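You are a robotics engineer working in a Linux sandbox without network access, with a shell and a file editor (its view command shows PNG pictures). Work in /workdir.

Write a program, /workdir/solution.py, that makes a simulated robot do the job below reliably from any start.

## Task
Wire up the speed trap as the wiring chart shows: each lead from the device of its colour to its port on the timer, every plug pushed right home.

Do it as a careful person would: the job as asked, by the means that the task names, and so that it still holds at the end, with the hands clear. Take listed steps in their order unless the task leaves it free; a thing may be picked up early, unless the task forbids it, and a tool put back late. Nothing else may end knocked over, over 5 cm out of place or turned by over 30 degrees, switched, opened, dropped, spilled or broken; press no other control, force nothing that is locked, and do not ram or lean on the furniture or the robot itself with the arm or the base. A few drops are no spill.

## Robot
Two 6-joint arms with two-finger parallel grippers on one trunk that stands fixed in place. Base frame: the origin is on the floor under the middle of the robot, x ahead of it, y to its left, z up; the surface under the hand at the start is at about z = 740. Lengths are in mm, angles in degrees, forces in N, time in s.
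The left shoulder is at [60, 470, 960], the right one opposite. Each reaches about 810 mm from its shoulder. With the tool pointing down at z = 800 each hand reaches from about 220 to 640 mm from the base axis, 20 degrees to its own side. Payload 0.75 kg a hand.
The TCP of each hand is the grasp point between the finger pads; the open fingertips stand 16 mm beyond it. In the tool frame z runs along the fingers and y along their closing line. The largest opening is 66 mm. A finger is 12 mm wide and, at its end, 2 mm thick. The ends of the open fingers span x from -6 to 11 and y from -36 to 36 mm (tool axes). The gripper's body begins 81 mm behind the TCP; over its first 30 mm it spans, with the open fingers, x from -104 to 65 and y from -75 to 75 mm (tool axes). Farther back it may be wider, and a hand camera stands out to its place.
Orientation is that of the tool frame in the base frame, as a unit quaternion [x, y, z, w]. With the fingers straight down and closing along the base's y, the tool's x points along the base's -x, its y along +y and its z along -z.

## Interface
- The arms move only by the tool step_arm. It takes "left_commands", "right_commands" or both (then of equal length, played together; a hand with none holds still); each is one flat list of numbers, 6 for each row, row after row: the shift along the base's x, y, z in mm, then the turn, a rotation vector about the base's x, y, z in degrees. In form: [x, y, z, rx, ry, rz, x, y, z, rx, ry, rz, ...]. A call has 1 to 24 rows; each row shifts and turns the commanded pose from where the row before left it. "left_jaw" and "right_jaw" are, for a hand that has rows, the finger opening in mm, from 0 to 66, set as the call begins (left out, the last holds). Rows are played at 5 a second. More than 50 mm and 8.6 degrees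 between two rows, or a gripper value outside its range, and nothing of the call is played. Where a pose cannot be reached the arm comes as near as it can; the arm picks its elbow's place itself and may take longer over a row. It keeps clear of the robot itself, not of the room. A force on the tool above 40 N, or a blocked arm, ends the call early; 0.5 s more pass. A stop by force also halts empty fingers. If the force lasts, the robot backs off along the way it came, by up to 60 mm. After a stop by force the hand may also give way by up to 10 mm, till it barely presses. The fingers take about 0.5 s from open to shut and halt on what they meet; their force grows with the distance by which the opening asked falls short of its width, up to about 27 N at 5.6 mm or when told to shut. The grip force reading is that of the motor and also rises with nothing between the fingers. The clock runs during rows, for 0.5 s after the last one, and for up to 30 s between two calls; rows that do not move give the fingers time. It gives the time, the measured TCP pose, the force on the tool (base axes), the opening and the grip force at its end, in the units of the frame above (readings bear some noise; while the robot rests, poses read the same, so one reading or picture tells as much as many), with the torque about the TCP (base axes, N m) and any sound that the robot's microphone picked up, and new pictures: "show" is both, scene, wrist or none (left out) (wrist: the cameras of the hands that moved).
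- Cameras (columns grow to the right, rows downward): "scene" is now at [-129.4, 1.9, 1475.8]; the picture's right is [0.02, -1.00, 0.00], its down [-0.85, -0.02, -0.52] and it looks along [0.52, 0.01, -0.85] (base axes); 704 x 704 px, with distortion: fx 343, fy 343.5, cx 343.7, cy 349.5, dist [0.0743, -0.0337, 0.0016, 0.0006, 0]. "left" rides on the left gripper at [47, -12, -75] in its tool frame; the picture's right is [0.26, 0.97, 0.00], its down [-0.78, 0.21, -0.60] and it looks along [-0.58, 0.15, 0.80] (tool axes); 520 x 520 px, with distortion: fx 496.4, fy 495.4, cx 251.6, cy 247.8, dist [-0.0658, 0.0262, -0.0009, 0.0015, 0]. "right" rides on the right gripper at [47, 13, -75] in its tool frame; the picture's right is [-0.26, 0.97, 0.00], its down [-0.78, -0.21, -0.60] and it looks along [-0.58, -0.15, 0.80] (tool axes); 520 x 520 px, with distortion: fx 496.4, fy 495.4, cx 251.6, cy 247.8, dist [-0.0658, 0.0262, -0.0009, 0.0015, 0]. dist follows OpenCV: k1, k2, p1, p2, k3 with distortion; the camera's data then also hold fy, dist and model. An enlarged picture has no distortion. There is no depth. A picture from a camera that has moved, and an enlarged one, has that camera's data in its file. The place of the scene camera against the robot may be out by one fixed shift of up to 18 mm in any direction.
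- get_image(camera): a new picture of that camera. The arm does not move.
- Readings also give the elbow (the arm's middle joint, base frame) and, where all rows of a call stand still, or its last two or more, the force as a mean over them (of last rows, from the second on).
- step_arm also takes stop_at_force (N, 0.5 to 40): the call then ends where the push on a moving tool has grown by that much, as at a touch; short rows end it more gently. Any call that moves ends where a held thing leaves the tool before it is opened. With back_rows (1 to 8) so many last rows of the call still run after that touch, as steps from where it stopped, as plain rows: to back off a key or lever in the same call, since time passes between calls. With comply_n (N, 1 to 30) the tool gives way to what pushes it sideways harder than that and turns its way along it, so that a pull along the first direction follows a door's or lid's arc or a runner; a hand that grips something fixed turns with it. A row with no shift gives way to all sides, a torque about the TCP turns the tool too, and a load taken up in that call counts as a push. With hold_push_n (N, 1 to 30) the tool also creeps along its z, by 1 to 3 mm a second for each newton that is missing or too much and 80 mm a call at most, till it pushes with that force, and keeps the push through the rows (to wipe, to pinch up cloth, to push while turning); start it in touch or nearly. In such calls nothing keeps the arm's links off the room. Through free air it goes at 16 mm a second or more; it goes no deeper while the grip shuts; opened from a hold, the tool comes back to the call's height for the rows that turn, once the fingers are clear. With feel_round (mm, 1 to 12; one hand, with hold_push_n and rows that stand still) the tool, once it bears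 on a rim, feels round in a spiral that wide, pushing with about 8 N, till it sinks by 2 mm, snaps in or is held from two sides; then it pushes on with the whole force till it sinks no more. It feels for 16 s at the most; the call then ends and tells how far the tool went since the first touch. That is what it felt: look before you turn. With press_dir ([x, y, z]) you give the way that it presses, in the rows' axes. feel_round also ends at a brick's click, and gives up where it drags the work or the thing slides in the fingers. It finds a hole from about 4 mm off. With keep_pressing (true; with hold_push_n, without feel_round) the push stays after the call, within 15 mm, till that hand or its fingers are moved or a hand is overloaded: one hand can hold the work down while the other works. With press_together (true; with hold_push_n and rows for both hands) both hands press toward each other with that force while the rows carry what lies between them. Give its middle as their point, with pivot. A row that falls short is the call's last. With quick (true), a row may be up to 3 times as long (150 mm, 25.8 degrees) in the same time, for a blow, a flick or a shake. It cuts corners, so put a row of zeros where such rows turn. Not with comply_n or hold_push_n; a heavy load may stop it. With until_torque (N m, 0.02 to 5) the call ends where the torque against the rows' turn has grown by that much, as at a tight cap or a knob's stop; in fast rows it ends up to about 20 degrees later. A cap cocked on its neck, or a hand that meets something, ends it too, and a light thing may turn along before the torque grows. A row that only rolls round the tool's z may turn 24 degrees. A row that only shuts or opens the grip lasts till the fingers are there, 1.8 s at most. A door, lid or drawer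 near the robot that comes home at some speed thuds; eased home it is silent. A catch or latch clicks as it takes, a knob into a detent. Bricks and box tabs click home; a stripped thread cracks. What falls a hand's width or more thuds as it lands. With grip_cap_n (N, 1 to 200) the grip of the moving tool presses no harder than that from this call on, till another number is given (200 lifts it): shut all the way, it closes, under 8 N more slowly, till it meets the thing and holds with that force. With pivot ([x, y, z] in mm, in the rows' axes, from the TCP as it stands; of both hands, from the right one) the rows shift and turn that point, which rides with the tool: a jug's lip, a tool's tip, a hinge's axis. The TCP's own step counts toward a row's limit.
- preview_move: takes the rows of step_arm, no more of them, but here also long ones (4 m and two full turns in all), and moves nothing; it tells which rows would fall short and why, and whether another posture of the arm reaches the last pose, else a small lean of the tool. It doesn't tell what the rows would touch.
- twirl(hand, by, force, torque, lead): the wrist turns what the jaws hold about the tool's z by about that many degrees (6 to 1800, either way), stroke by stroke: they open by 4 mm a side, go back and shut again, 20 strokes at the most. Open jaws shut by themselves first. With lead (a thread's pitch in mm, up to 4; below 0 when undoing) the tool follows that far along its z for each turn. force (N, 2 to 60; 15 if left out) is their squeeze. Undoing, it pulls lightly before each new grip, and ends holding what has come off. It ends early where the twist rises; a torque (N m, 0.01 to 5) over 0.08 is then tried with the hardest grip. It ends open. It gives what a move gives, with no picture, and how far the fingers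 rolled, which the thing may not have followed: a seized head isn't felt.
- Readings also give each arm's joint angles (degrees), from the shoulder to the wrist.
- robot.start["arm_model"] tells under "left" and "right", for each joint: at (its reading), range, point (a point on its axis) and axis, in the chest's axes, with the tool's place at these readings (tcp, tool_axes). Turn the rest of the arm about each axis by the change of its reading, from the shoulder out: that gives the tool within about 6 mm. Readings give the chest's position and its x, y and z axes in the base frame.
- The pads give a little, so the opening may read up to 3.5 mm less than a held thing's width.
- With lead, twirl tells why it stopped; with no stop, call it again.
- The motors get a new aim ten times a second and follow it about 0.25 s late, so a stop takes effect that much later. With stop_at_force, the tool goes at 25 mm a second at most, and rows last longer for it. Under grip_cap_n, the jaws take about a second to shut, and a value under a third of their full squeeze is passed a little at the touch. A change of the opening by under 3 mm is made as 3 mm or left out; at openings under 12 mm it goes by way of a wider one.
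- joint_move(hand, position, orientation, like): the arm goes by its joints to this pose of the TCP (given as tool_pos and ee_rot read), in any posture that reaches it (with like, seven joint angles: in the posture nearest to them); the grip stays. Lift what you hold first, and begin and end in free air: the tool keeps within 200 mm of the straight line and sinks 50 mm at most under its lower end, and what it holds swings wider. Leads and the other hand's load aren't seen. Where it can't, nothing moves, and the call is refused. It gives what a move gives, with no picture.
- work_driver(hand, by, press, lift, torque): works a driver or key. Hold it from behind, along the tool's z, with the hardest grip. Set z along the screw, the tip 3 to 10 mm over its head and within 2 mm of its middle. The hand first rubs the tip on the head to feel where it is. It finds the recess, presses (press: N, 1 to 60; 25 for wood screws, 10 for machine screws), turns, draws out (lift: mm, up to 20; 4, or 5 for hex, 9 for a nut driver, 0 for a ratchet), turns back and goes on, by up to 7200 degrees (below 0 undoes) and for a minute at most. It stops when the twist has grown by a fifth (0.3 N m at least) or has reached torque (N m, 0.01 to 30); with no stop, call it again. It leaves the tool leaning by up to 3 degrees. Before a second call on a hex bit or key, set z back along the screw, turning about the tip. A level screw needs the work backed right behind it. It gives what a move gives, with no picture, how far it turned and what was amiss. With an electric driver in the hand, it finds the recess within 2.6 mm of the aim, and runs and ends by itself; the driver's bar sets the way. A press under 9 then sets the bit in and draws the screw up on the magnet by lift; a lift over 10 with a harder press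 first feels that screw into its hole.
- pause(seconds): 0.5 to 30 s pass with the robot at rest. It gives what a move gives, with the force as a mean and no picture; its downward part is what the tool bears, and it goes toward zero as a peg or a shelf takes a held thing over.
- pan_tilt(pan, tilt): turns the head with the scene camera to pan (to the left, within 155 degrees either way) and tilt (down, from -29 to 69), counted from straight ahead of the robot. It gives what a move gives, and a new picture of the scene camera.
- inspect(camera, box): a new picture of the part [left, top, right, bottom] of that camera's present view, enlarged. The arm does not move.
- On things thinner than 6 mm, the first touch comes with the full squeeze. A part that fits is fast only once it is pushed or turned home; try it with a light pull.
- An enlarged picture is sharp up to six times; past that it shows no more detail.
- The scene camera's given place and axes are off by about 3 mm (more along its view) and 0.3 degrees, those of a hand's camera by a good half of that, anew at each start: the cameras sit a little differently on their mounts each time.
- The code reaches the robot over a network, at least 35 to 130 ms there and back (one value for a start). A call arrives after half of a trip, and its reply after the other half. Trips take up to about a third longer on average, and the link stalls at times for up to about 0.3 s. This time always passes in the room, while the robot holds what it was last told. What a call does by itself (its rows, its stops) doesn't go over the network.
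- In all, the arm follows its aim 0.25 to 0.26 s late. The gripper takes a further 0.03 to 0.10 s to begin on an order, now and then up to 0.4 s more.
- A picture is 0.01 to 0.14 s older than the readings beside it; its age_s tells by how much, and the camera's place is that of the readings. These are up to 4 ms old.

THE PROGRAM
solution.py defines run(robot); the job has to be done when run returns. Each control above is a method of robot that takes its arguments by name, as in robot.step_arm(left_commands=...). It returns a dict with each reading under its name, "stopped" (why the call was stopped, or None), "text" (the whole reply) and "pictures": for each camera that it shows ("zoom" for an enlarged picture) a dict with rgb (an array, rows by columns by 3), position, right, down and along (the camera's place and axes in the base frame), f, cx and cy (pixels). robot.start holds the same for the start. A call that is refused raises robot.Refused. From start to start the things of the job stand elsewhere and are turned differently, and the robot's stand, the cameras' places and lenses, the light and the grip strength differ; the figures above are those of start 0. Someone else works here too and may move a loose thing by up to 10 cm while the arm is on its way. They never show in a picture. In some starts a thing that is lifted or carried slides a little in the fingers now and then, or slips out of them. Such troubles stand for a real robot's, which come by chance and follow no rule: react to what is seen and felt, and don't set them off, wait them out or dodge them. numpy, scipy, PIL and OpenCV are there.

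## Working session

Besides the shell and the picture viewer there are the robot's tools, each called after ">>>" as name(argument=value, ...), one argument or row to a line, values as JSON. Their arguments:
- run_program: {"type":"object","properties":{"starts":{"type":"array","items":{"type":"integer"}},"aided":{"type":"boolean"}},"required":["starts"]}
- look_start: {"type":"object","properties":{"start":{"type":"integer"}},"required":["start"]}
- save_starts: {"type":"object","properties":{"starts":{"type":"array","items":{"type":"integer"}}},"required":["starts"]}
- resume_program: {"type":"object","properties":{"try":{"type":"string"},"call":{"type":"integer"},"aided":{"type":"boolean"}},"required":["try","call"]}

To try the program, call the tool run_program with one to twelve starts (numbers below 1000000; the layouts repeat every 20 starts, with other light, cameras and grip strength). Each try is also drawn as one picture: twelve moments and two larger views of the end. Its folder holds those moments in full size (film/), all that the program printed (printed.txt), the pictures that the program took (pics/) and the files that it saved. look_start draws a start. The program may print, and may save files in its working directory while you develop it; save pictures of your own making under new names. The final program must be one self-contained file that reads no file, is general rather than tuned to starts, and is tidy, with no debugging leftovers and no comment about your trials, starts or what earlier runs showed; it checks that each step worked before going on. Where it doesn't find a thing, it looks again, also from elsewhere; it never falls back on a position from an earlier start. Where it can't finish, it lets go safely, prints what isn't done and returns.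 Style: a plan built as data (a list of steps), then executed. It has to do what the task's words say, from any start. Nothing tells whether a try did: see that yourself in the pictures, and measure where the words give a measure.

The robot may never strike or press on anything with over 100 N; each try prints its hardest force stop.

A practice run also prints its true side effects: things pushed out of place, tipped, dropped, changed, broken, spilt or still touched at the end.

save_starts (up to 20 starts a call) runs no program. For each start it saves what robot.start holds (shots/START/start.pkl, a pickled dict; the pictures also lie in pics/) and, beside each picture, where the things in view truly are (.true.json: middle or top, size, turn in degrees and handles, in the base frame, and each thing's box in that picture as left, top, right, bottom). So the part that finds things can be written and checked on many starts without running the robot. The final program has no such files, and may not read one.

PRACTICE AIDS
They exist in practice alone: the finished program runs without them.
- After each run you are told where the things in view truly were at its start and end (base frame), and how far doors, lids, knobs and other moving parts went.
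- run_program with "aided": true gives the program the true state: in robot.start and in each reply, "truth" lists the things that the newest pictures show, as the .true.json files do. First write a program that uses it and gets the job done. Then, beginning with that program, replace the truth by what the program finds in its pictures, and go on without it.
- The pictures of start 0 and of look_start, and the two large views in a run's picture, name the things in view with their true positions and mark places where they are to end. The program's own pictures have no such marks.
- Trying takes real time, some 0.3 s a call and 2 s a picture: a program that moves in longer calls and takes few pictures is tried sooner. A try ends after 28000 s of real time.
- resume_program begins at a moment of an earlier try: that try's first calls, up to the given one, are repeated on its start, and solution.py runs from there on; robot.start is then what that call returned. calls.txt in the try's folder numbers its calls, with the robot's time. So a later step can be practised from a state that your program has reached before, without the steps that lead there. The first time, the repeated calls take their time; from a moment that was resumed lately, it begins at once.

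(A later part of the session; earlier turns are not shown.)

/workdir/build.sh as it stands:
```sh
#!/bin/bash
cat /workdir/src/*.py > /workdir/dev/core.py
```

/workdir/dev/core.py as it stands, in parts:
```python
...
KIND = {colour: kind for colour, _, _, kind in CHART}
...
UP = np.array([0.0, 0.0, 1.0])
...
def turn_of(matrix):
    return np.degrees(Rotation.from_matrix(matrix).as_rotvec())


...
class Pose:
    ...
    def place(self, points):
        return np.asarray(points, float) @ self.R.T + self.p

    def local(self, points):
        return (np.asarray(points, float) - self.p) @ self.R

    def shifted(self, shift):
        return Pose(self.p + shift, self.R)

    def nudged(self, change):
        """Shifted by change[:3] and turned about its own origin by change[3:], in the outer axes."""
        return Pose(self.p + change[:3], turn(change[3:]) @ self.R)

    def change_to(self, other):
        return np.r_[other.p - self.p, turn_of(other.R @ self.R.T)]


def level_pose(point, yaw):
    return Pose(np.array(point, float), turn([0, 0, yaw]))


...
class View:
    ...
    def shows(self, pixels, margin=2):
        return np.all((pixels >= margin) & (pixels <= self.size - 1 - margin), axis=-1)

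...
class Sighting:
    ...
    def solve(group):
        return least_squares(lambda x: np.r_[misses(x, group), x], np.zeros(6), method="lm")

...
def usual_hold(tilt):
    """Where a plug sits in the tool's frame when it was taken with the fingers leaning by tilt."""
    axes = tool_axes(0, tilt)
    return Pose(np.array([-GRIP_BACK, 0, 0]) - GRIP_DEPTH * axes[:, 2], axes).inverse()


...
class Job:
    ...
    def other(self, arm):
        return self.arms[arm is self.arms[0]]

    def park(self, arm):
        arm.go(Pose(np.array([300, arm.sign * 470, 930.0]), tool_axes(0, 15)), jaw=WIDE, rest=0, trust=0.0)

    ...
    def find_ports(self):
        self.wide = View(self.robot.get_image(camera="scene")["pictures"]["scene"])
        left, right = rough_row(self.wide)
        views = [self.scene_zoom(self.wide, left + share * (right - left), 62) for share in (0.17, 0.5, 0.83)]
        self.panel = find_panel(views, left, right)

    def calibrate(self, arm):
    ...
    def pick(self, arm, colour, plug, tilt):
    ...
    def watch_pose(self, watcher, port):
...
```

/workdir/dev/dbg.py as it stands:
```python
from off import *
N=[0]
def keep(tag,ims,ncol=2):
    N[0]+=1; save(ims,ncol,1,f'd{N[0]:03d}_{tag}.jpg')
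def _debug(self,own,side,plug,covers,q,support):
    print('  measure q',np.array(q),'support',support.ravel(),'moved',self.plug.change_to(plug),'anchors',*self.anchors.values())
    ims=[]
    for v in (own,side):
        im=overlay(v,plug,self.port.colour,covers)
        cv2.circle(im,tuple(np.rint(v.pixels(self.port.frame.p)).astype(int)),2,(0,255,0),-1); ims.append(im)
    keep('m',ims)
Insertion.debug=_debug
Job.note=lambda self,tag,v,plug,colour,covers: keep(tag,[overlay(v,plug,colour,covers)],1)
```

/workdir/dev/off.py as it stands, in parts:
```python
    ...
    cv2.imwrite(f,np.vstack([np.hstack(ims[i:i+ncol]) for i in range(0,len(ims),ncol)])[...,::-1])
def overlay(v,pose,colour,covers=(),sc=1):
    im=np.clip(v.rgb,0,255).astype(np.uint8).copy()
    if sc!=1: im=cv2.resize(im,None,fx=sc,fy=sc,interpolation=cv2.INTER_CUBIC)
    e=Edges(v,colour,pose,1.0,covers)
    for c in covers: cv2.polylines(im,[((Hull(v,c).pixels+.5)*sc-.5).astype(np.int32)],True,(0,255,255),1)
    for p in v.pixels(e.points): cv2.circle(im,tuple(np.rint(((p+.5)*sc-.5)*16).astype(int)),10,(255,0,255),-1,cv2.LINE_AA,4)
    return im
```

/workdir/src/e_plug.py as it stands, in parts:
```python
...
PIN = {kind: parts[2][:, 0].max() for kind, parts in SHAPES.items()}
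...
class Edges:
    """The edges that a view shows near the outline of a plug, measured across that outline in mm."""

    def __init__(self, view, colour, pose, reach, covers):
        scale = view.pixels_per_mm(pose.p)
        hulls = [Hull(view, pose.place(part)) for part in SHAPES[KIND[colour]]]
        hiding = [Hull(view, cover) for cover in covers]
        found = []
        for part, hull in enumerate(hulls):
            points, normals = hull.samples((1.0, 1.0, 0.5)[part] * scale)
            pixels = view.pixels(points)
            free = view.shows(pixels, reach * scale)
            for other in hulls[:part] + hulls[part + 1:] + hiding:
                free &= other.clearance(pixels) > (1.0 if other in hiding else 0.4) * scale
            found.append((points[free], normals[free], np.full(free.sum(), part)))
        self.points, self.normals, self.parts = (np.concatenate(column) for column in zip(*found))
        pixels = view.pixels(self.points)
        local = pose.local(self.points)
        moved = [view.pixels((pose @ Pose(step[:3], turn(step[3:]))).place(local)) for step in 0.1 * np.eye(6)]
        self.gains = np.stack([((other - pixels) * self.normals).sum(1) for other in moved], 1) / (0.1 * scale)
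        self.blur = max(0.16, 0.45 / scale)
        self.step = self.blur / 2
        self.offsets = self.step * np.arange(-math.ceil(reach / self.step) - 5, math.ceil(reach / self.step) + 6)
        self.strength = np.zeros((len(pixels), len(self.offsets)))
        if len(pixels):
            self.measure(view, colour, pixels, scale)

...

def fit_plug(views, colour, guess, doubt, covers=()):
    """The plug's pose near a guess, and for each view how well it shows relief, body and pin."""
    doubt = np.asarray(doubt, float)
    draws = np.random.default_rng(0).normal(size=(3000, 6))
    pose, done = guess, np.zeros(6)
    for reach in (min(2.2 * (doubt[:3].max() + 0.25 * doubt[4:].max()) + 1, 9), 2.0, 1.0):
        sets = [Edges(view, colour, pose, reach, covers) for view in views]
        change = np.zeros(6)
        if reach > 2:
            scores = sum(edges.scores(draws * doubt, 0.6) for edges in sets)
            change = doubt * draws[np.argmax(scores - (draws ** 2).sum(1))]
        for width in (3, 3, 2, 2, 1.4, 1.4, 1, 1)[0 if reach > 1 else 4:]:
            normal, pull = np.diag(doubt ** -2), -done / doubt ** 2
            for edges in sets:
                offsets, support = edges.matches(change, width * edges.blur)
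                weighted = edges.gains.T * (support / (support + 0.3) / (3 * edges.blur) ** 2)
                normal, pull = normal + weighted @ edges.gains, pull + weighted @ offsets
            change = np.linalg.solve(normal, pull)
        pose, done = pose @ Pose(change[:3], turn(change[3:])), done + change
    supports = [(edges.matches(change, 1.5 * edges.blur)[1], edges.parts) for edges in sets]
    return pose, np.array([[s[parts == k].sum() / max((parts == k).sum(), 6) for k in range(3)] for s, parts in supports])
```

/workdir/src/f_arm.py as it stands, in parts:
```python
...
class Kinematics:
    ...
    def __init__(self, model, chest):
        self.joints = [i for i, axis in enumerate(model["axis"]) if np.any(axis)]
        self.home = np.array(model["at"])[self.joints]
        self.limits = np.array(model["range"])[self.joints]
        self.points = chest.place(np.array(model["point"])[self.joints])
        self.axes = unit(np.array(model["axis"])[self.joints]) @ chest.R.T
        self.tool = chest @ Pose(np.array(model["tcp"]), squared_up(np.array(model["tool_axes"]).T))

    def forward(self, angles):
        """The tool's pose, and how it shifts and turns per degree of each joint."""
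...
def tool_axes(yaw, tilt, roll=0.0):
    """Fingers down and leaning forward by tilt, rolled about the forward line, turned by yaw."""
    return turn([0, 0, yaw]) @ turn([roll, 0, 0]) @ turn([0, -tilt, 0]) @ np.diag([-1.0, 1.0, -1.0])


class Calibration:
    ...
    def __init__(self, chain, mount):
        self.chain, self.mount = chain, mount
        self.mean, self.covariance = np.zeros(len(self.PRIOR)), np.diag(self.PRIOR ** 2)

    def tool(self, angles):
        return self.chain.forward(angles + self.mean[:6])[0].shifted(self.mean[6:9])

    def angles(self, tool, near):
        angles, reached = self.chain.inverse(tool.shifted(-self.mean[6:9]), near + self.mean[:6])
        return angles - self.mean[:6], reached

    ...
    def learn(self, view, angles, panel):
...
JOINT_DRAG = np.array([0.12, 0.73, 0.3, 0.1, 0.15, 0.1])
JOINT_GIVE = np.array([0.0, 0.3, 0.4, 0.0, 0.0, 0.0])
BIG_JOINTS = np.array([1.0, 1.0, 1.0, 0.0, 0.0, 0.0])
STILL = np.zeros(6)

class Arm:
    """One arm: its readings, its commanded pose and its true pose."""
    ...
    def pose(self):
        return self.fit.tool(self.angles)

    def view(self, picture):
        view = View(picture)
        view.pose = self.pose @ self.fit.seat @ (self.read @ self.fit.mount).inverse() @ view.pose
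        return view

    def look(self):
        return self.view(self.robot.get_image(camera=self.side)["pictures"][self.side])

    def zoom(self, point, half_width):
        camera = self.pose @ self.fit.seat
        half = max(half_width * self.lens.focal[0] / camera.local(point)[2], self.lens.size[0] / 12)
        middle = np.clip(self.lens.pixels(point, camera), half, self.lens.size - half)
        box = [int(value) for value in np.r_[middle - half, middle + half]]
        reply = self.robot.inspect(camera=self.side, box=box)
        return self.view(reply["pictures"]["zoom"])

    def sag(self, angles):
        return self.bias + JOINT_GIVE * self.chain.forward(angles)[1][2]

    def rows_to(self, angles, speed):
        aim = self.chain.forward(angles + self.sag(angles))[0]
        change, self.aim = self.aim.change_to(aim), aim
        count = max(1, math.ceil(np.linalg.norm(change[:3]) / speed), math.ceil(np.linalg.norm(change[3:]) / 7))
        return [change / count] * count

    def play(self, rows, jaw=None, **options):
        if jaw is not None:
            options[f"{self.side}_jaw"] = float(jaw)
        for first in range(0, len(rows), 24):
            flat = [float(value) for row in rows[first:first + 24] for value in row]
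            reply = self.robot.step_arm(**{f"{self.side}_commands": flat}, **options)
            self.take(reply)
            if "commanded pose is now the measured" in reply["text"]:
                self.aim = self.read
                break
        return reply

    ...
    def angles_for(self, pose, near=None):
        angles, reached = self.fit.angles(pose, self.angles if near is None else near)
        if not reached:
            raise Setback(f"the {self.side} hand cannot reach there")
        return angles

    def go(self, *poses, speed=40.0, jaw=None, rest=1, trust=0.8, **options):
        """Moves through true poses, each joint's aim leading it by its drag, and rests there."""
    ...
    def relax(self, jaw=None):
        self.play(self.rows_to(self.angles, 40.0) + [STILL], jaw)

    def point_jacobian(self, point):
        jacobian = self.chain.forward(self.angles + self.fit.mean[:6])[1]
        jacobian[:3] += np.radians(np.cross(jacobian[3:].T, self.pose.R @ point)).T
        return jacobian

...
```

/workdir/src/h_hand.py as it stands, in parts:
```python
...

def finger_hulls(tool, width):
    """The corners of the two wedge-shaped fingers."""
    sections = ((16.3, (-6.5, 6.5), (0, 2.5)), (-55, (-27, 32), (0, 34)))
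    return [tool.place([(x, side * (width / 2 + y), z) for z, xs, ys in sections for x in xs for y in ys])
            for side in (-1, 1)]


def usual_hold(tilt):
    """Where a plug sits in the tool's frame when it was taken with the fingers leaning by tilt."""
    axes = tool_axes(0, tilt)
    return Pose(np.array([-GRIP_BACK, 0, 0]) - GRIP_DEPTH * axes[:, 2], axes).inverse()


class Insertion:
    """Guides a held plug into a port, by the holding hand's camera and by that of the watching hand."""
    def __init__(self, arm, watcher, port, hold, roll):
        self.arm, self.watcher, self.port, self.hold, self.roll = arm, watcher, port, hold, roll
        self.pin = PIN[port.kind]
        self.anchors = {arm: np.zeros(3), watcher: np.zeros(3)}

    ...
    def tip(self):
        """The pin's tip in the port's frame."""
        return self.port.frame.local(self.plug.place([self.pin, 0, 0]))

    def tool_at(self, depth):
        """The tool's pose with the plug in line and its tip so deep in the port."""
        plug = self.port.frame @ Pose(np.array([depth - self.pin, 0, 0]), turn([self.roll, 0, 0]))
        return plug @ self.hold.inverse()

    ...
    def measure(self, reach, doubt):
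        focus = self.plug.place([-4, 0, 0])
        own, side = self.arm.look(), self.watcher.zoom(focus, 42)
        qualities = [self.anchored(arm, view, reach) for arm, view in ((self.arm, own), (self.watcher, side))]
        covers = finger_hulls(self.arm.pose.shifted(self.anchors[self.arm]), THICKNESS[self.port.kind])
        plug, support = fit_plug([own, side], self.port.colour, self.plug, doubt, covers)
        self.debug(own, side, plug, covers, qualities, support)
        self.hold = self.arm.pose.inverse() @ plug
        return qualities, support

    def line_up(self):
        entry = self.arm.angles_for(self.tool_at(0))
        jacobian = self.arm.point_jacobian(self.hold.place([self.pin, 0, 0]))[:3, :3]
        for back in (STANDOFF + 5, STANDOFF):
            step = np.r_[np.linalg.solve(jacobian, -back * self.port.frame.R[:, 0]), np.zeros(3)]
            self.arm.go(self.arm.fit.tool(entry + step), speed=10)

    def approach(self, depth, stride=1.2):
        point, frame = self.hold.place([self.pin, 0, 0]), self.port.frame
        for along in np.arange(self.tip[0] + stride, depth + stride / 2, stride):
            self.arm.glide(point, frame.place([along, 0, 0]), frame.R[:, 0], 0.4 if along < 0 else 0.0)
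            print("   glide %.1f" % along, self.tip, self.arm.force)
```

>>> run_program(
  starts=[0],
)

```text
start 0: the program ran to its end; ended at 161 s after 55 calls; force stops 0; side effects: none; picture: runs/021_start0/film.png
truly, at the start (base frame, mm): white lead middle [321.0, 124.0, 745.0]; white plug middle [414.0, 198.0, 746.0], turned -61.0 degrees; white plug middle [436.0, 158.0, 746.0], turned -65.0 degrees; green lead middle [317.0, -17.0, 742.0]; green plug middle [439.0, -21.0, 746.0], turned -103.0 degrees; green plug middle [428.0, -66.0, 746.0], turned -103.0 degrees; yellow lead middle [302.0, 276.0, 742.0]; yellow plug middle [417.0, 313.0, 746.0], turned -83.0 degrees; yellow plug middle [423.0, 268.0, 746.0], turned -83.0 degrees; blue lead middle [301.0, -201.0, 742.0]; blue plug middle [400.0, -135.0, 746.0], turned -68.0 degrees; blue plug middle [418.0, -178.0, 746.0], turned -68.0 degrees; red lead middle [314.0, 78.0, 742.0]; red plug middle [436.0, 86.0, 746.0], turned -97.0 degrees; red plug middle [430.0, 40.0, 746.0], turned -98.0 degrees
truly, at the end (base frame, mm): white lead middle [321.0, 124.0, 745.0]; white plug middle [414.0, 198.0, 746.0], turned -61.0 degrees; white plug middle [436.0, 158.0, 746.0], turned -65.0 degrees; green lead middle [317.0, -17.0, 742.0]; green plug middle [439.0, -21.0, 746.0], turned -103.0 degrees; green plug middle [428.0, -66.0, 746.0], turned -103.0 degrees; yellow lead middle [302.0, 276.0, 742.0]; yellow plug middle [417.0, 313.0, 746.0], turned -83.0 degrees; yellow plug middle [423.0, 268.0, 746.0], turned -83.0 degrees; blue lead middle [301.0, -201.0, 742.0]; blue plug middle [400.0, -135.0, 746.0], turned -68.0 degrees; blue plug middle [418.0, -178.0, 746.0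], turned -68.0 degrees; red lead middle [314.0, 78.0, 742.0]; red plug middle [436.0, 86.0, 746.0], turned -97.0 degrees; red plug middle [430.0, 40.0, 746.0], turned -98.0 degrees
plain
   [-2.2   1.8  -2.    0.1   0.39  0.13]
   [-3.4   2.2  -0.9   0.15  0.28 -0.21]
   [-2.4   2.5  -1.    0.23  0.28  0.04]
y .04
   [-2.2   2.1  -2.    0.24  0.28 -0.08]
   [-3.    0.7  -2.1   0.13  0.28 -0.1 ]
   [-3.   -0.2  -0.4   0.13  0.28 -0.1 ]
   [-2.4   0.   -0.6   0.24  0.28 -0.08]
y .14
   [-2.9  -2.3  -1.1   0.24  0.28 -0.08]
   [-3.2  -1.9  -1.    0.13  0.28 -0.1 ]
   [-2.7  -3.5  -1.3   0.23  0.28  0.04]
   [-3.   -3.9  -0.8   0.24  0.28 -0.08]
y .4
   [-2.   -3.9  -0.9   0.23  0.28  0.04]
   [-2.6  -2.8  -1.    0.24  0.28 -0.08]
   [-4.   -3.5  -1.6   0.23  0.28  0.04]
   [-2.5  -4.2  -1.8   0.24  0.28 -0.08]
rot .02
   [-3.2  -3.   -1.4   0.04  0.28 -0.23]
   [-3.9  -5.   -2.1  -0.1   0.05 -0.13]
   [-2.4  -3.9  -1.1   0.04  0.17 -0.23]
   [-2.5  -3.4  -1.1  -0.02  0.28  0.11]
rot .14
   [-2.8  -4.1  -1.1   0.32  0.17  0.17]
   [-3.2  -3.4  -0.5   0.23  0.17  0.04]
   [-3.   -4.   -1.2   0.38  0.17 -0.17]
   [-2.3  -4.4  -0.8   0.24  0.28 -0.08]
x .3
   [-1.7  -3.2  -0.9   0.36  0.28 -0.06]
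   [-2.4  -4.6  -1.3   0.23  0.28  0.04]
   [-3.8  -4.1  -1.6   0.24  0.28 -0.08]
   [-3.4  -3.   -0.8   0.24  0.28 -0.08]
```

```bash
cd /workdir && python3 - <<'E'
s=open('src/f_arm.py').read()
a=s.index('    def rows_to(self'); b=s.index('    def play(')
s=s[:a]+'''    def rows_to(self, angles, speed):
        """Rows that bring the aim to these angles. Shifts count in tenths of a mm, as the robot takes them."""
        start = self.aim
        change = start.change_to(self.chain.forward(angles + self.sag(angles))[0])
        count = max(1, math.ceil(np.linalg.norm(change[:3]) / speed), math.ceil(np.linalg.norm(change[3:]) / 7))
        rows = []
        for share in np.arange(1, count + 1) / count:
            row = self.aim.change_to(start.nudged(share * change))
            rows.append(np.r_[row[:3].round(1), row[3:].round(2)])
            self.aim = self.aim.nudged(rows[-1])
        return rows

'''+s[b:]
open('src/f_arm.py','w').write(s)
E
./build.sh; cat > solution.py <<'E'
import sys; sys.path.insert(0,'/workdir/dev')
from off import *
def run(robot):
    rng=np.random.default_rng(int(robot.start['left_tool_pos'][0]*10)); log=[]
    k=int(robot.start['left_tool_pos'][0]*10)%2
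    side=('left','right')[k]
    A=Arm(robot,side); pt=usual_hold(18).place([14,0,0])
    for y in (330,110):
        P=Pose(np.array([440,A.sign*y,820.]),tool_axes(0,18))
        A.go(P.shifted([-30,0,40])); A.go(P.shifted([-12,0,0]),speed=10); A.go(P,speed=5); A.go(P.shifted([-12,0,0]),speed=10); A.go(P,speed=5)
        for sp in (1,2.5,6):
            E=[]
            for k in range(7):
                A.go(P.shifted([-12-rng.uniform(0,2),0,0]),speed=10,trust=0)
                G=P.shifted([rng.uniform(-1,1),0,0]); q=A.angles_for(G)
                A.go(G,speed=sp,trust=0,rest=1)
                E.append(np.r_[A.pose.place(pt)-G.place(pt),A.angles-q])
            E=np.array(E); print(side,y,sp,'mean',E.mean(0),'sd',E.std(0))
E
```

```text
(no output)
```

>>> run_program(
  starts=[0,1],
)

```text
start 0: the program ran to its end; ended at 179 s after 94 calls; force stops 0; side effects: none; picture: runs/022_start0/film.png
truly, at the start (base frame, mm): white lead middle [321.0, 124.0, 745.0]; white plug middle [414.0, 198.0, 746.0], turned -61.0 degrees; white plug middle [436.0, 158.0, 746.0], turned -65.0 degrees; green lead middle [317.0, -17.0, 742.0]; green plug middle [439.0, -21.0, 746.0], turned -103.0 degrees; green plug middle [428.0, -66.0, 746.0], turned -103.0 degrees; yellow lead middle [302.0, 276.0, 742.0]; yellow plug middle [417.0, 313.0, 746.0], turned -83.0 degrees; yellow plug middle [423.0, 268.0, 746.0], turned -83.0 degrees; blue lead middle [301.0, -201.0, 742.0]; blue plug middle [400.0, -135.0, 746.0], turned -68.0 degrees; blue plug middle [418.0, -178.0, 746.0], turned -68.0 degrees; red lead middle [314.0, 78.0, 742.0]; red plug middle [436.0, 86.0, 746.0], turned -97.0 degrees; red plug middle [430.0, 40.0, 746.0], turned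 -98.0 degrees
truly, at the end (base frame, mm): white lead middle [321.0, 124.0, 745.0]; white plug middle [414.0, 198.0, 746.0], turned -61.0 degrees; white plug middle [436.0, 158.0, 746.0], turned -65.0 degrees; green lead middle [317.0, -17.0, 742.0]; green plug middle [439.0, -21.0, 746.0], turned -103.0 degrees; green plug middle [428.0, -66.0, 746.0], turned -103.0 degrees; yellow lead middle [302.0, 276.0, 742.0]; yellow plug middle [417.0, 313.0, 746.0], turned -83.0 degrees; yellow plug middle [423.0, 268.0, 746.0], turned -83.0 degrees; blue lead middle [301.0, -201.0, 742.0]; blue plug middle [400.0, -135.0, 746.0], turned -68.0 degrees; blue plug middle [418.0, -178.0, 746.0], turned -68.0 degrees; red lead middle [314.0, 78.0, 742.0]; red plug middle [436.0, 86.0, 746.0], turned -97.0 degrees; red plug middle [430.0, 40.0, 746.0], turned -98.0 degrees; wiring chart middle [837.0, 58.0, 873.0], turned -89.0 degrees
left 330 1 mean [-0.34 -0.23  0.28  0.02 -0.1   0.11  0.09 -0.11  0.07] sd [0.13 0.28 0.29 0.07 0.07 0.06 0.22 0.1  0.27]
left 330 2.5 mean [-0.51 -0.07  0.13 -0.03 -0.14  0.27  0.1  -0.36 -0.01] sd [0.33 0.41 0.18 0.09 0.03 0.11 0.22 0.13 0.31]
left 330 6 mean [-0.28 -0.24 -0.09  0.05 -0.    0.02  0.04  0.    0.14] sd [0.24 0.43 0.25 0.06 0.07 0.13 0.14 0.22 0.19]
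left 110 1 mean [-0.43  0.3   0.51  0.03 -0.14  0.16 -0.08 -0.01 -0.03] sd [0.37 0.4  0.19 0.06 0.07 0.15 0.06 0.16 0.21]
left 110 2.5 mean [-0.18  0.15  0.66  0.02 -0.15  0.18 -0.1  -0.11  0.05] sd [0.34 0.43 0.25 0.04 0.09 0.15 0.1  0.08 0.24]
left 110 6 mean [-0.08  0.45  0.43 -0.   -0.12  0.16 -0.11 -0.07  0.11] sd [0.18 0.3  0.24 0.03 0.06 0.1  0.15 0.12 0.1 ]

start 1: the program ran to its end; ended at 174 s after 94 calls; force stops 0; side effects: none; picture: runs/022_start1/film.png
truly, at the start (base frame, mm): white lead middle [344.0, 193.0, 742.0]; white plug middle [460.0, 217.0, 746.0], turned -90.0 degrees; white plug middle [461.0, 171.0, 746.0], turned -90.0 degrees; green lead middle [318.0, -48.0, 743.0]; green plug middle [431.0, 4.0, 746.0], turned -73.0 degrees; green plug middle [432.0, -36.0, 746.0], turned -73.0 degrees; yellow lead middle [354.0, 260.0, 742.0]; yellow plug middle [466.0, 308.0, 746.0], turned -78.0 degrees; yellow plug middle [475.0, 263.0, 746.0], turned -78.0 degrees; blue lead middle [377.0, -97.0, 744.0]; blue plug middle [494.0, -87.0, 746.0], turned -94.0 degrees; blue plug middle [492.0, -132.0, 746.0], turned -98.0 degrees; red lead middle [361.0, 82.0, 742.0]; red plug middle [483.0, 89.0, 746.0], turned -98.0 degrees; red plug middle [476.0, 43.0, 746.0], turned -98.0 degrees
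truly, at the end (base frame, mm): white lead middle [344.0, 193.0, 742.0]; white plug middle [460.0, 217.0, 746.0], turned -90.0 degrees; white plug middle [461.0, 171.0, 746.0], turned -90.0 degrees; green lead middle [318.0, -48.0, 743.0]; green plug middle [431.0, 4.0, 746.0], turned -73.0 degrees; green plug middle [432.0, -36.0, 746.0], turned -73.0 degrees; yellow lead middle [354.0, 260.0, 742.0]; yellow plug middle [466.0, 308.0, 746.0], turned -78.0 degrees; yellow plug middle [475.0, 263.0, 746.0], turned -78.0 degrees; blue lead middle [377.0, -97.0, 744.0]; blue plug middle [494.0, -87.0, 746.0], turned -94.0 degrees; blue plug middle [492.0, -132.0, 746.0], turned -98.0 degrees; red lead middle [361.0, 82.0, 742.0]; red plug middle [483.0, 89.0, 746.0], turned -98.0 degrees; red plug middle [476.0, 43.0, 746.0], turned -98.0 degrees; red t-shirt middle [733.0, -349.0, 772.0], its own corners (two of the hem, then the upper outer ends) [[654.0, -354.0, 741.0], [726.0, -344.0, 741.0], [782.0, -447.0, 741.0], [678.0, -272.0, 741.0]], the middle of its top edge [816.0, -371.0, 745.0], 20% lying open
right 330 1 mean [-0.05  0.08 -0.73  0.02  0.16 -0.14  0.1   0.18 -0.01] sd [0.39 0.24 0.35 0.08 0.09 0.15 0.28 0.16 0.33]
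right 330 2.5 mean [ 0.26 -0.01 -0.46  0.05  0.14 -0.13 -0.17  0.11  0.29] sd [0.44 0.51 0.28 0.1  0.1  0.16 0.19 0.19 0.26]
right 330 6 mean [ 0.2   0.36 -0.2   0.08  0.09 -0.11 -0.13  0.09  0.28] sd [0.48 0.65 0.38 0.08 0.14 0.15 0.15 0.1  0.26]
right 110 1 mean [-0.56 -0.45  0.83  0.05 -0.09 -0.04 -0.02  0.35  0.09] sd [0.28 0.36 0.34 0.05 0.08 0.11 0.08 0.07 0.14]
right 110 2.5 mean [-0.24 -0.29  0.59  0.02 -0.07 -0.01 -0.02  0.18  0.05] sd [0.62 0.34 0.47 0.04 0.17 0.25 0.04 0.16 0.13]
right 110 6 mean [-0.12 -0.01  0.49  0.03 -0.02 -0.08 -0.01  0.18  0.05] sd [0.29 0.49 0.43 0.06 0.07 0.09 0.08 0.08 0.15]
```

```bash
cd /workdir && python3 - <<'E'
s=open('src/f_arm.py').read()
a=s.index('    def point_jacobian(')
s=s[:a]+'''    def press(self, pose, force, trim=STILL):
        """Aims so far beyond a pose that the soft joints bear this force there, and no other."""
        goal = self.angles_for(pose)
        levers = np.degrees(self.chain.forward(goal)[1]) / 1000
        onward = np.linalg.solve(levers, np.r_[force, 0, 0, 0])
        led = goal + trim + np.degrees(levers[:3].T @ force / JOINT_STIFFNESS)
        led += JOINT_DRAG * np.clip(10 * onward / np.abs(onward).max(), -1, 1)
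        return self.play(self.rows_to(led, 3.0) + [STILL])


'''
s=s.replace('''BIG_JOINTS = np.array([1.0, 1.0, 1.0, 0.0, 0.0, 0.0])
''','''JOINT_STIFFNESS = np.array([76.0, 265.0, 260.0, 30.0, 115.0, 11.0])  # N m per radian
''')
open('src/f_arm.py','w').write(s)
s=open('src/e_plug.py').read()
s=s.replace("def __init__(self, view, colour, pose, reach, covers):","def __init__(self, view, colour, pose, reach, covers, wall=None):")
s=s.replace("""            free = view.shows(pixels, reach * scale)
""","""            free = view.shows(pixels, reach * scale)
            if wall is not None:
                free &= wall.local(points)[:, 0] < (-0.5 if part == 2 else 3.0)
""")
s=s.replace("def fit_plug(views, colour, guess, doubt, covers=()):","def fit_plug(views, colour, guess, doubt, covers=(), wall=None):").replace("Edges(view, colour, pose, reach, covers) for","Edges(view, colour, pose, reach, covers, wall) for")
open('src/e_plug.py','w').write(s)
s=open('src/h_hand.py').read()
a=s.index('def finger_hulls'); b=s.index('def usual_hold')
s=s[:a]+'''def finger_hulls(tool, width):
    """The corners of the two wedge-shaped fingers."""
    corners = np.array([(-6, 0, 16), (6, 0, 16), (-6, 2, 16), (6, 2, 16), (-17, 0, -30), (17, 0, -30), (0, 22, -30)])
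    return [tool.place((corners + [0, width / 2, 0]) * [1, side, 1]) for side in (-1, 1)]


'''+s[b:]
s=s.replace("self.plug, doubt, covers)","self.plug, doubt, covers, self.port.frame)")
a=s.index('    def line_up(self)')
s=s[:a]+'''    def approach(self, *depths):
        for depth in depths:
            self.arm.go(self.tool_at(depth), speed=1.0, trust=0.45 if depth < 0 else 0.0)
            print("   approach %.1f" % depth, self.tip, turn_of(self.plug.R), self.arm.force)

    def push(self, force):
        arm = self.arm
        arm.press(self.tool_at(self.tip[0] + 0.5), force * self.port.frame.R[:, 0], self.trim)
        self.trim = self.trim + 0.5 * (arm.angles_for(self.tool_at(self.tip[0])) - arm.angles)
        print("   push %.0f" % force, self.tip, turn_of(self.plug.R), arm.force, self.trim)


'''
s=s.replace("        self.pin = PIN[port.kind]\n","        self.pin, self.trim = PIN[port.kind], np.zeros(6)\n")
open('src/h_hand.py','w').write(s)
s=open('dev/dbg.py').read()
s=s.replace("    keep('m',ims)","""    keep('m',ims)
    for v in (own,side): v.rgb=v.rgb.astype(np.uint8)
    pickle.dump((own,side,self.plug,plug,self.arm.pose.shifted(self.anchors[self.arm]),self.port),open(f'd{N[0]:03d}.pkl','wb'))""")
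s=s.replace("overlay(v,plug,self.port.colour,covers)","overlay(v,plug,self.port.colour,covers,wall=self.port.frame)")
open('dev/dbg.py','w').write(s)
s=open('dev/off.py').read()
s=s.replace("covers=(),sc=1):","covers=(),sc=1,wall=None):").replace("Edges(v,colour,pose,1.0,covers)","Edges(v,colour,pose,1.0,covers,wall)")
open('dev/off.py','w').write(s)
E
./build.sh; cat > solution.py <<'E'
import sys; sys.path.insert(0,'/workdir/dev')
from dbg import *
def run(robot):
    job=Job(robot); L,R=job.arms
    for a in job.arms: job.park(a)
    job.find_ports(); pn=job.panel
    truth=robot.get_image(camera='scene')['truth']
    for a in job.arms: job.calibrate(a); job.park(a)
    for arm,colour,name,pickfn in ((L,'yellow','RESET',max),(R,'blue','DISPLAY',min),(L,'white','POWER',max)):
        t=pickfn([t for t in truth if t['name']==colour+' plug'],key=lambda t:t['centre'][1])
        yaw=t['yaw']+90; kind=KIND[colour]
        plug=level_pose(t['centre'],yaw)@Pose(np.array([19-PIN[kind]/2,0,0]),np.eye(3))
        plug=plug.shifted(arm.fit.mean[6:9]); plug.p[2]=pn.table+6
        hold=job.pick(arm,colour,plug,18)
        port=pn.ports[name]; w=job.other(arm); ins=Insertion(arm,w,port,hold,0)
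        arm.go(ins.tool_at(-40).shifted(35*UP),ins.tool_at(-22),speed=20)
        w.go(job.watch_pose(w,port),rest=3); print('watch',w.fit.learn(w.look(),w.angles,pn))
        ins.approach(-17)
        ins.measure(7,(3,1.5,2,2,4,3)); ins.approach(-13,-10)
        ins.measure(3,(1,1,1,1,2,1.5)); ins.approach(-7,-4,-1.5,3)
        for k,f in enumerate((3,6,9,12,15,18,21,24,27)):
            ins.push(f)
            if k%2==1: ins.measure(0,(1.5,1,1,1,2,1.5)); print('   seen',ins.tip,turn_of(ins.plug.R))
        arm.relax(); arm.relax(jaw=30)
        arm.go(arm.pose.shifted(50*UP-15*pn.inward),speed=15); w.zoom(port.frame.p,40)
        for a in (w,arm): job.park(a)
    robot.get_image(camera='scene')
    print('\n'*30)
E
```

```text
(no output)
```

>>> run_program(
  starts=[0,1],
  aided=true,
)

```text
start 0: the program ran to its end; ended at 178 s after 143 calls; force stops 0; side effects: none; picture: runs/023_start0/film.png
truly, at the start (base frame, mm): white lead middle [321.0, 124.0, 745.0]; white plug middle [414.0, 198.0, 746.0], turned -61.0 degrees; white plug middle [436.0, 158.0, 746.0], turned -65.0 degrees; green lead middle [317.0, -17.0, 742.0]; green plug middle [439.0, -21.0, 746.0], turned -103.0 degrees; green plug middle [428.0, -66.0, 746.0], turned -103.0 degrees; yellow lead middle [302.0, 276.0, 742.0]; yellow plug middle [417.0, 313.0, 746.0], turned -83.0 degrees; yellow plug middle [423.0, 268.0, 746.0], turned -83.0 degrees; blue lead middle [301.0, -201.0, 742.0]; blue plug middle [400.0, -135.0, 746.0], turned -68.0 degrees; blue plug middle [418.0, -178.0, 746.0], turned -68.0 degrees; red lead middle [314.0, 78.0, 742.0]; red plug middle [436.0, 86.0, 746.0], turned -97.0 degrees; red plug middle [430.0, 40.0, 746.0], turned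 -98.0 degrees
truly, at the end (base frame, mm): white lead middle [361.0, 274.0, 752.0]; white plug middle [491.0, 335.0, 776.0], turned -90.0 degrees; white plug middle [443.0, 159.0, 746.0], turned -118.0 degrees; green lead middle [317.0, -17.0, 742.0]; green plug middle [439.0, -21.0, 746.0], turned -103.0 degrees; green plug middle [428.0, -66.0, 746.0], turned -103.0 degrees; yellow lead middle [360.0, 273.0, 751.0]; yellow plug middle [493.0, 269.0, 776.0], turned -90.0 degrees; yellow plug middle [454.0, 256.0, 746.0], turned -71.0 degrees; blue lead middle [351.0, -219.0, 751.0]; blue plug middle [400.0, -135.0, 746.0], turned -69.0 degrees; blue plug middle [490.0, -199.0, 776.0], turned -90.0 degrees; red lead middle [314.0, 78.0, 742.0]; red plug middle [436.0, 85.0, 746.0], turned -97.0 degrees; red plug middle [430.0, 40.0, 746.0], turned -98.0 degrees; red t-shirt middle [683.0, -399.0, 772.0], its own corners (two of the hem, then the upper outer ends) [[604.0, -404.0, 741.0], [676.0, -394.0, 741.0], [732.0, -497.0, 741.0], [628.0, -322.0, 741.0]], the middle of its top edge [766.0, -421.0, 745.0], 20% lying open
6 0.3  0.42] moved [-3.29  1.66 -1.9  -0.01  1.23  1.3 ] anchors [-0.36  0.7  -0.51] [ 0.1  -0.12 -0.1 ]
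   approach -13.0 [-12.51   0.4   -0.01] [-0.16  0.05 -0.05] [-3.4  1.6  2.1]
   approach -10.0 [-8.65  0.31  0.55] [ 0.01 -0.18  0.07] [-2.7  2.1  1.1]
  measure q [0.7  0.78] support [0.4  0.53 0.74 0.79 0.67 0.62] moved [-1.36  0.04  1.17  0.03 -2.13  0.01] anchors [-0.42  0.73 -0.6 ] [ 0.06 -0.09 -0.09]
   approach -7.0 [-6.19 -0.49  0.28] [-0.1  -0.08 -0.35] [-3.7  0.3  0.4]
   approach -4.0 [-3.52 -0.05  0.08] [-0.11 -0.07 -0.35] [-2.8  1.6  1. ]
   approach -1.5 [-1.55  1.19  0.59] [ 0.16 -0.22  0.16] [-4.4  2.3  0.6]
   approach 3.0 [ 1.34  0.02 -0.33] [0.01 0.37 0.11] [-5.6  1.5  1. ]
   push 3 [ 1.81  0.02 -0.23] [ 0.06  0.43 -0.09] [-5.2  1.3  1.1] [ 0.03 -0.07  0.18 -0.27 -0.31  0.3 ]
   push 6 [ 2.95  0.27 -0.18] [ 0.35  0.09 -0.04] [-7.1  0.  -0.4] [-0.03 -0.11  0.26  0.02 -0.48  0.02]
  measure q [0. 0.] support [0.6  0.75 0.   0.84 0.66 0.89] moved [-0.46 -0.08  0.29  0.04 -0.51 -0.46] anchors [-0.42  0.73 -0.6 ] [ 0.06 -0.09 -0.09]
   seen [2.49 0.12 0.2 ] [ 0.39 -0.42 -0.5 ]
   push 9 [ 3.79 -0.06  0.3 ] [ 0.21 -0.47 -0.26] [-12.2   2.4  -1.1] [-0.11 -0.05  0.09  0.52 -0.22 -0.38]
   push 12 [4.38 0.09 0.38] [-0.17  0.04 -0.14] [-15.3   1.4  -1.1] [-0.05 -0.01  0.08  0.27 -0.21 -0.09]
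  measure q [0. 0.] support [0.61 0.82 0.   0.82 0.69 0.7 ] moved [ 0.34 -0.1  -0.11  0.02 -0.33 -0.41] anchors [-0.42  0.73 -0.6 ] [ 0.06 -0.09 -0.09]
   seen [ 4.72 -0.08  0.33] [-0.15 -0.28 -0.55]
   push 15 [6.12 0.16 0.36] [ 0.1  -0.21 -0.02] [-18.6   0.9  -0.5] [-0.09  0.03  0.    0.53 -0.12 -0.36]
   push 18 [10.13 -0.17  1.13] [-0.08 -0.49 -0.49] [-18.3   1.8  -1.4] [-0.08  0.18 -0.22  0.62  0.21 -0.25]
  measure q [0. 0.] support [0.65 0.83 0.   0.8  0.66 0.  ] moved [-0.38 -0.03 -0.34  0.04  1.2  -0.21] anchors [-0.42  0.73 -0.6 ] [ 0.06 -0.09 -0.09]
   seen [ 9.75 -0.24  0.6 ] [-0.05  0.72 -0.7 ]
   push 21 [10.19 -0.03  0.25] [-0.09  0.63 -0.04] [-27.7   1.4   2.3] [-0.01  0.14  0.03  0.06 -0.23  0.31]
   push 24 [12.91  0.04  0.67] [ 0.05 -0.15  0.08] [-28.    1.2   0.3] [-0.05  0.19 -0.01  0.25 -0.2   0.04]
  measure q [0. 0.] support [0.67 0.74 0.   0.76 0.75 0.  ] moved [-2.68  0.06 -0.5   0.03 -0.22 -0.17] anchors [-0.42  0.73 -0.6 ] [ 0.06 -0.09 -0.09]
   seen [10.23  0.06  0.21] [ 0.08 -0.37 -0.09]
   push 27 [13.52  0.26  0.43] [ 0.29 -0.35 -0.35] [-31.7   2.9  -0.6] [-0.1   0.26 -0.14  0.7  -0.05 -0.24]

start 1: the program ran to its end; ended at 171 s after 143 calls; force stops 0; side effects: none; picture: runs/023_start1/film.png
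truly, at the start (base frame, mm): white lead middle [344.0, 193.0, 742.0]; white plug middle [460.0, 217.0, 746.0], turned -90.0 degrees; white plug middle [461.0, 171.0, 746.0], turned -90.0 degrees; green lead middle [318.0, -48.0, 743.0]; green plug middle [431.0, 4.0, 746.0], turned -73.0 degrees; green plug middle [432.0, -36.0, 746.0], turned -73.0 degrees; yellow lead middle [354.0, 260.0, 742.0]; yellow plug middle [466.0, 308.0, 746.0], turned -78.0 degrees; yellow plug middle [475.0, 263.0, 746.0], turned -78.0 degrees; blue lead middle [377.0, -97.0, 744.0]; blue plug middle [494.0, -87.0, 746.0], turned -94.0 degrees; blue plug middle [492.0, -132.0, 746.0], turned -98.0 degrees; red lead middle [361.0, 82.0, 742.0]; red plug middle [483.0, 89.0, 746.0], turned -98.0 degrees; red plug middle [476.0, 43.0, 746.0], turned -98.0 degrees
truly, at the end (base frame, mm): white lead middle [408.0, 316.0, 752.0]; white plug middle [541.0, 385.0, 776.0], turned -90.0 degrees; white plug middle [465.0, 173.0, 746.0], turned -137.0 degrees; green lead middle [322.0, -59.0, 743.0]; green plug middle [431.0, 4.0, 746.0], turned -73.0 degrees; green plug middle [433.0, -41.0, 747.0], turned -56.0 degrees; yellow lead middle [407.0, 315.0, 750.0]; yellow plug middle [543.0, 319.0, 776.0], turned -90.0 degrees; yellow plug middle [493.0, 251.0, 746.0], turned -97.0 degrees; blue lead middle [405.0, -118.0, 753.0]; blue plug middle [497.0, -86.0, 746.0], turned -100.0 degrees; blue plug middle [540.0, -149.0, 776.0], turned -90.0 degrees; red lead middle [361.0, 82.0, 742.0]; red plug middle [483.0, 89.0, 746.0], turned -98.0 degrees; red plug middle [476.0, 43.0, 746.0], turned -98.0 degrees
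5 0.61 0.   0.69 0.73 0.57] moved [ 1.4  -2.91 -0.68  0.03 -0.32  0.03] anchors [-0.63 -0.03 -1.09] [ 0.21 -0.22 -0.18]
   approach -13.0 [-12.29  -0.64   0.67] [0.15 0.07 0.2 ] [-1.9  0.5 -1.3]
   approach -10.0 [-10.35   0.08   0.02] [-0.07  0.    0.27] [-2.9  0.4  1.7]
  measure q [0.71 0.79] support [0.39 0.69 0.   0.75 0.81 0.53] moved [-0.11  0.01  0.03  0.01 -0.25 -0.39] anchors [-0.57 -0.29 -1.03] [ 0.21 -0.22 -0.18]
   approach -7.0 [-7.95  0.18 -0.83] [0.09 0.12 0.25] [-3.2  1.   1.5]
   approach -4.0 [-3.13 -0.24  0.17] [0.09 0.07 0.25] [-3.8 -0.2  0.8]
   approach -1.5 [-0.67 -0.09  0.56] [-0.12 -0.04  0.21] [-3.8  0.6  0.3]
   approach 3.0 [1.41 0.14 0.32] [ 0.04 -0.    0.06] [-6.6  0.4  1.7]
   push 3 [1.87 0.06 0.63] [ 0.06  0.14 -0.04] [-5.   0.4  0. ] [ 0.03  0.03  0.06 -0.11 -0.15  0.26]
   push 6 [2.69 0.04 0.53] [ 0.16 -0.08  0.01] [-6.9  0.6 -1.5] [ 0.01  0.07  0.04  0.02 -0.15  0.25]
  measure q [0. 0.] support [0.5  0.79 0.   0.6  0.83 0.86] moved [ 0.01 -0.22 -0.09  0.02  1.14  0.05] anchors [-0.57 -0.29 -1.03] [ 0.21 -0.22 -0.18]
   seen [ 2.71 -0.17  0.24] [0.18 1.06 0.06]
   push 9 [ 5.22 -0.08  0.43] [ 0.16 -0.04  0.07] [-10.4  -0.7   2.7] [-0.02  0.1   0.03  0.16 -0.17  0.2 ]
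   push 12 [ 5.44 -0.12  0.46] [ 0.06 -0.06  0.02] [-17.3   0.3   1.5] [-0.02  0.13  0.01  0.17 -0.15  0.28]
  measure q [0. 0.] support [0.53 0.82 0.   0.59 0.84 0.14] moved [ 0.38  0.11 -0.36  0.01  0.76 -0.01] anchors [-0.57 -0.29 -1.03] [ 0.21 -0.22 -0.18]
   seen [ 5.81 -0.01 -0.03] [0.07 0.69 0.02]
   push 15 [10.44  0.29  1.65] [ 0.05 -0.57  0.08] [-13.   -0.7  -1.9] [-0.03  0.31 -0.25  0.42  0.19  0.12]
   push 18 [11.05  0.05  0.35] [0.26 0.27 0.19] [-25.    0.    2.8] [-0.07  0.29 -0.1   0.56 -0.11  0.02]
  measure q [0. 0.] support [0.61 0.88 0.   0.65 0.75 0.  ] moved [-0.72  0.06 -0.48  0.01  0.67  0.16] anchors [-0.57 -0.29 -1.03] [ 0.21 -0.22 -0.18]
   seen [10.33  0.15 -0.24] [0.27 0.94 0.35]
   push 21 [12.92 -0.06 -0.32] [-0.05  0.23  0.17] [-24.3   0.    1.2] [-0.04  0.25 -0.01  0.37 -0.25  0.24]
   push 24 [14.29  0.21 -0.  ] [-0.05 -0.17  0.19] [-30.2   0.2   1.5] [-0.02  0.27 -0.1   0.38 -0.09  0.24]
  measure q [0. 0.] support [0.37 0.44 0.   0.52 0.39 0.  ] moved [-2.45 -0.11 -0.18  0.01  0.28 -0.02] anchors [-0.57 -0.29 -1.03] [ 0.21 -0.22 -0.18]
   seen [11.84  0.1  -0.23] [-0.04  0.1   0.17]
   push 27 [12.98  0.05 -0.03] [-0.   -0.14  0.2 ] [-32.1  -0.1   0.6] [-0.02  0.29 -0.16  0.44  0.02  0.19]
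```

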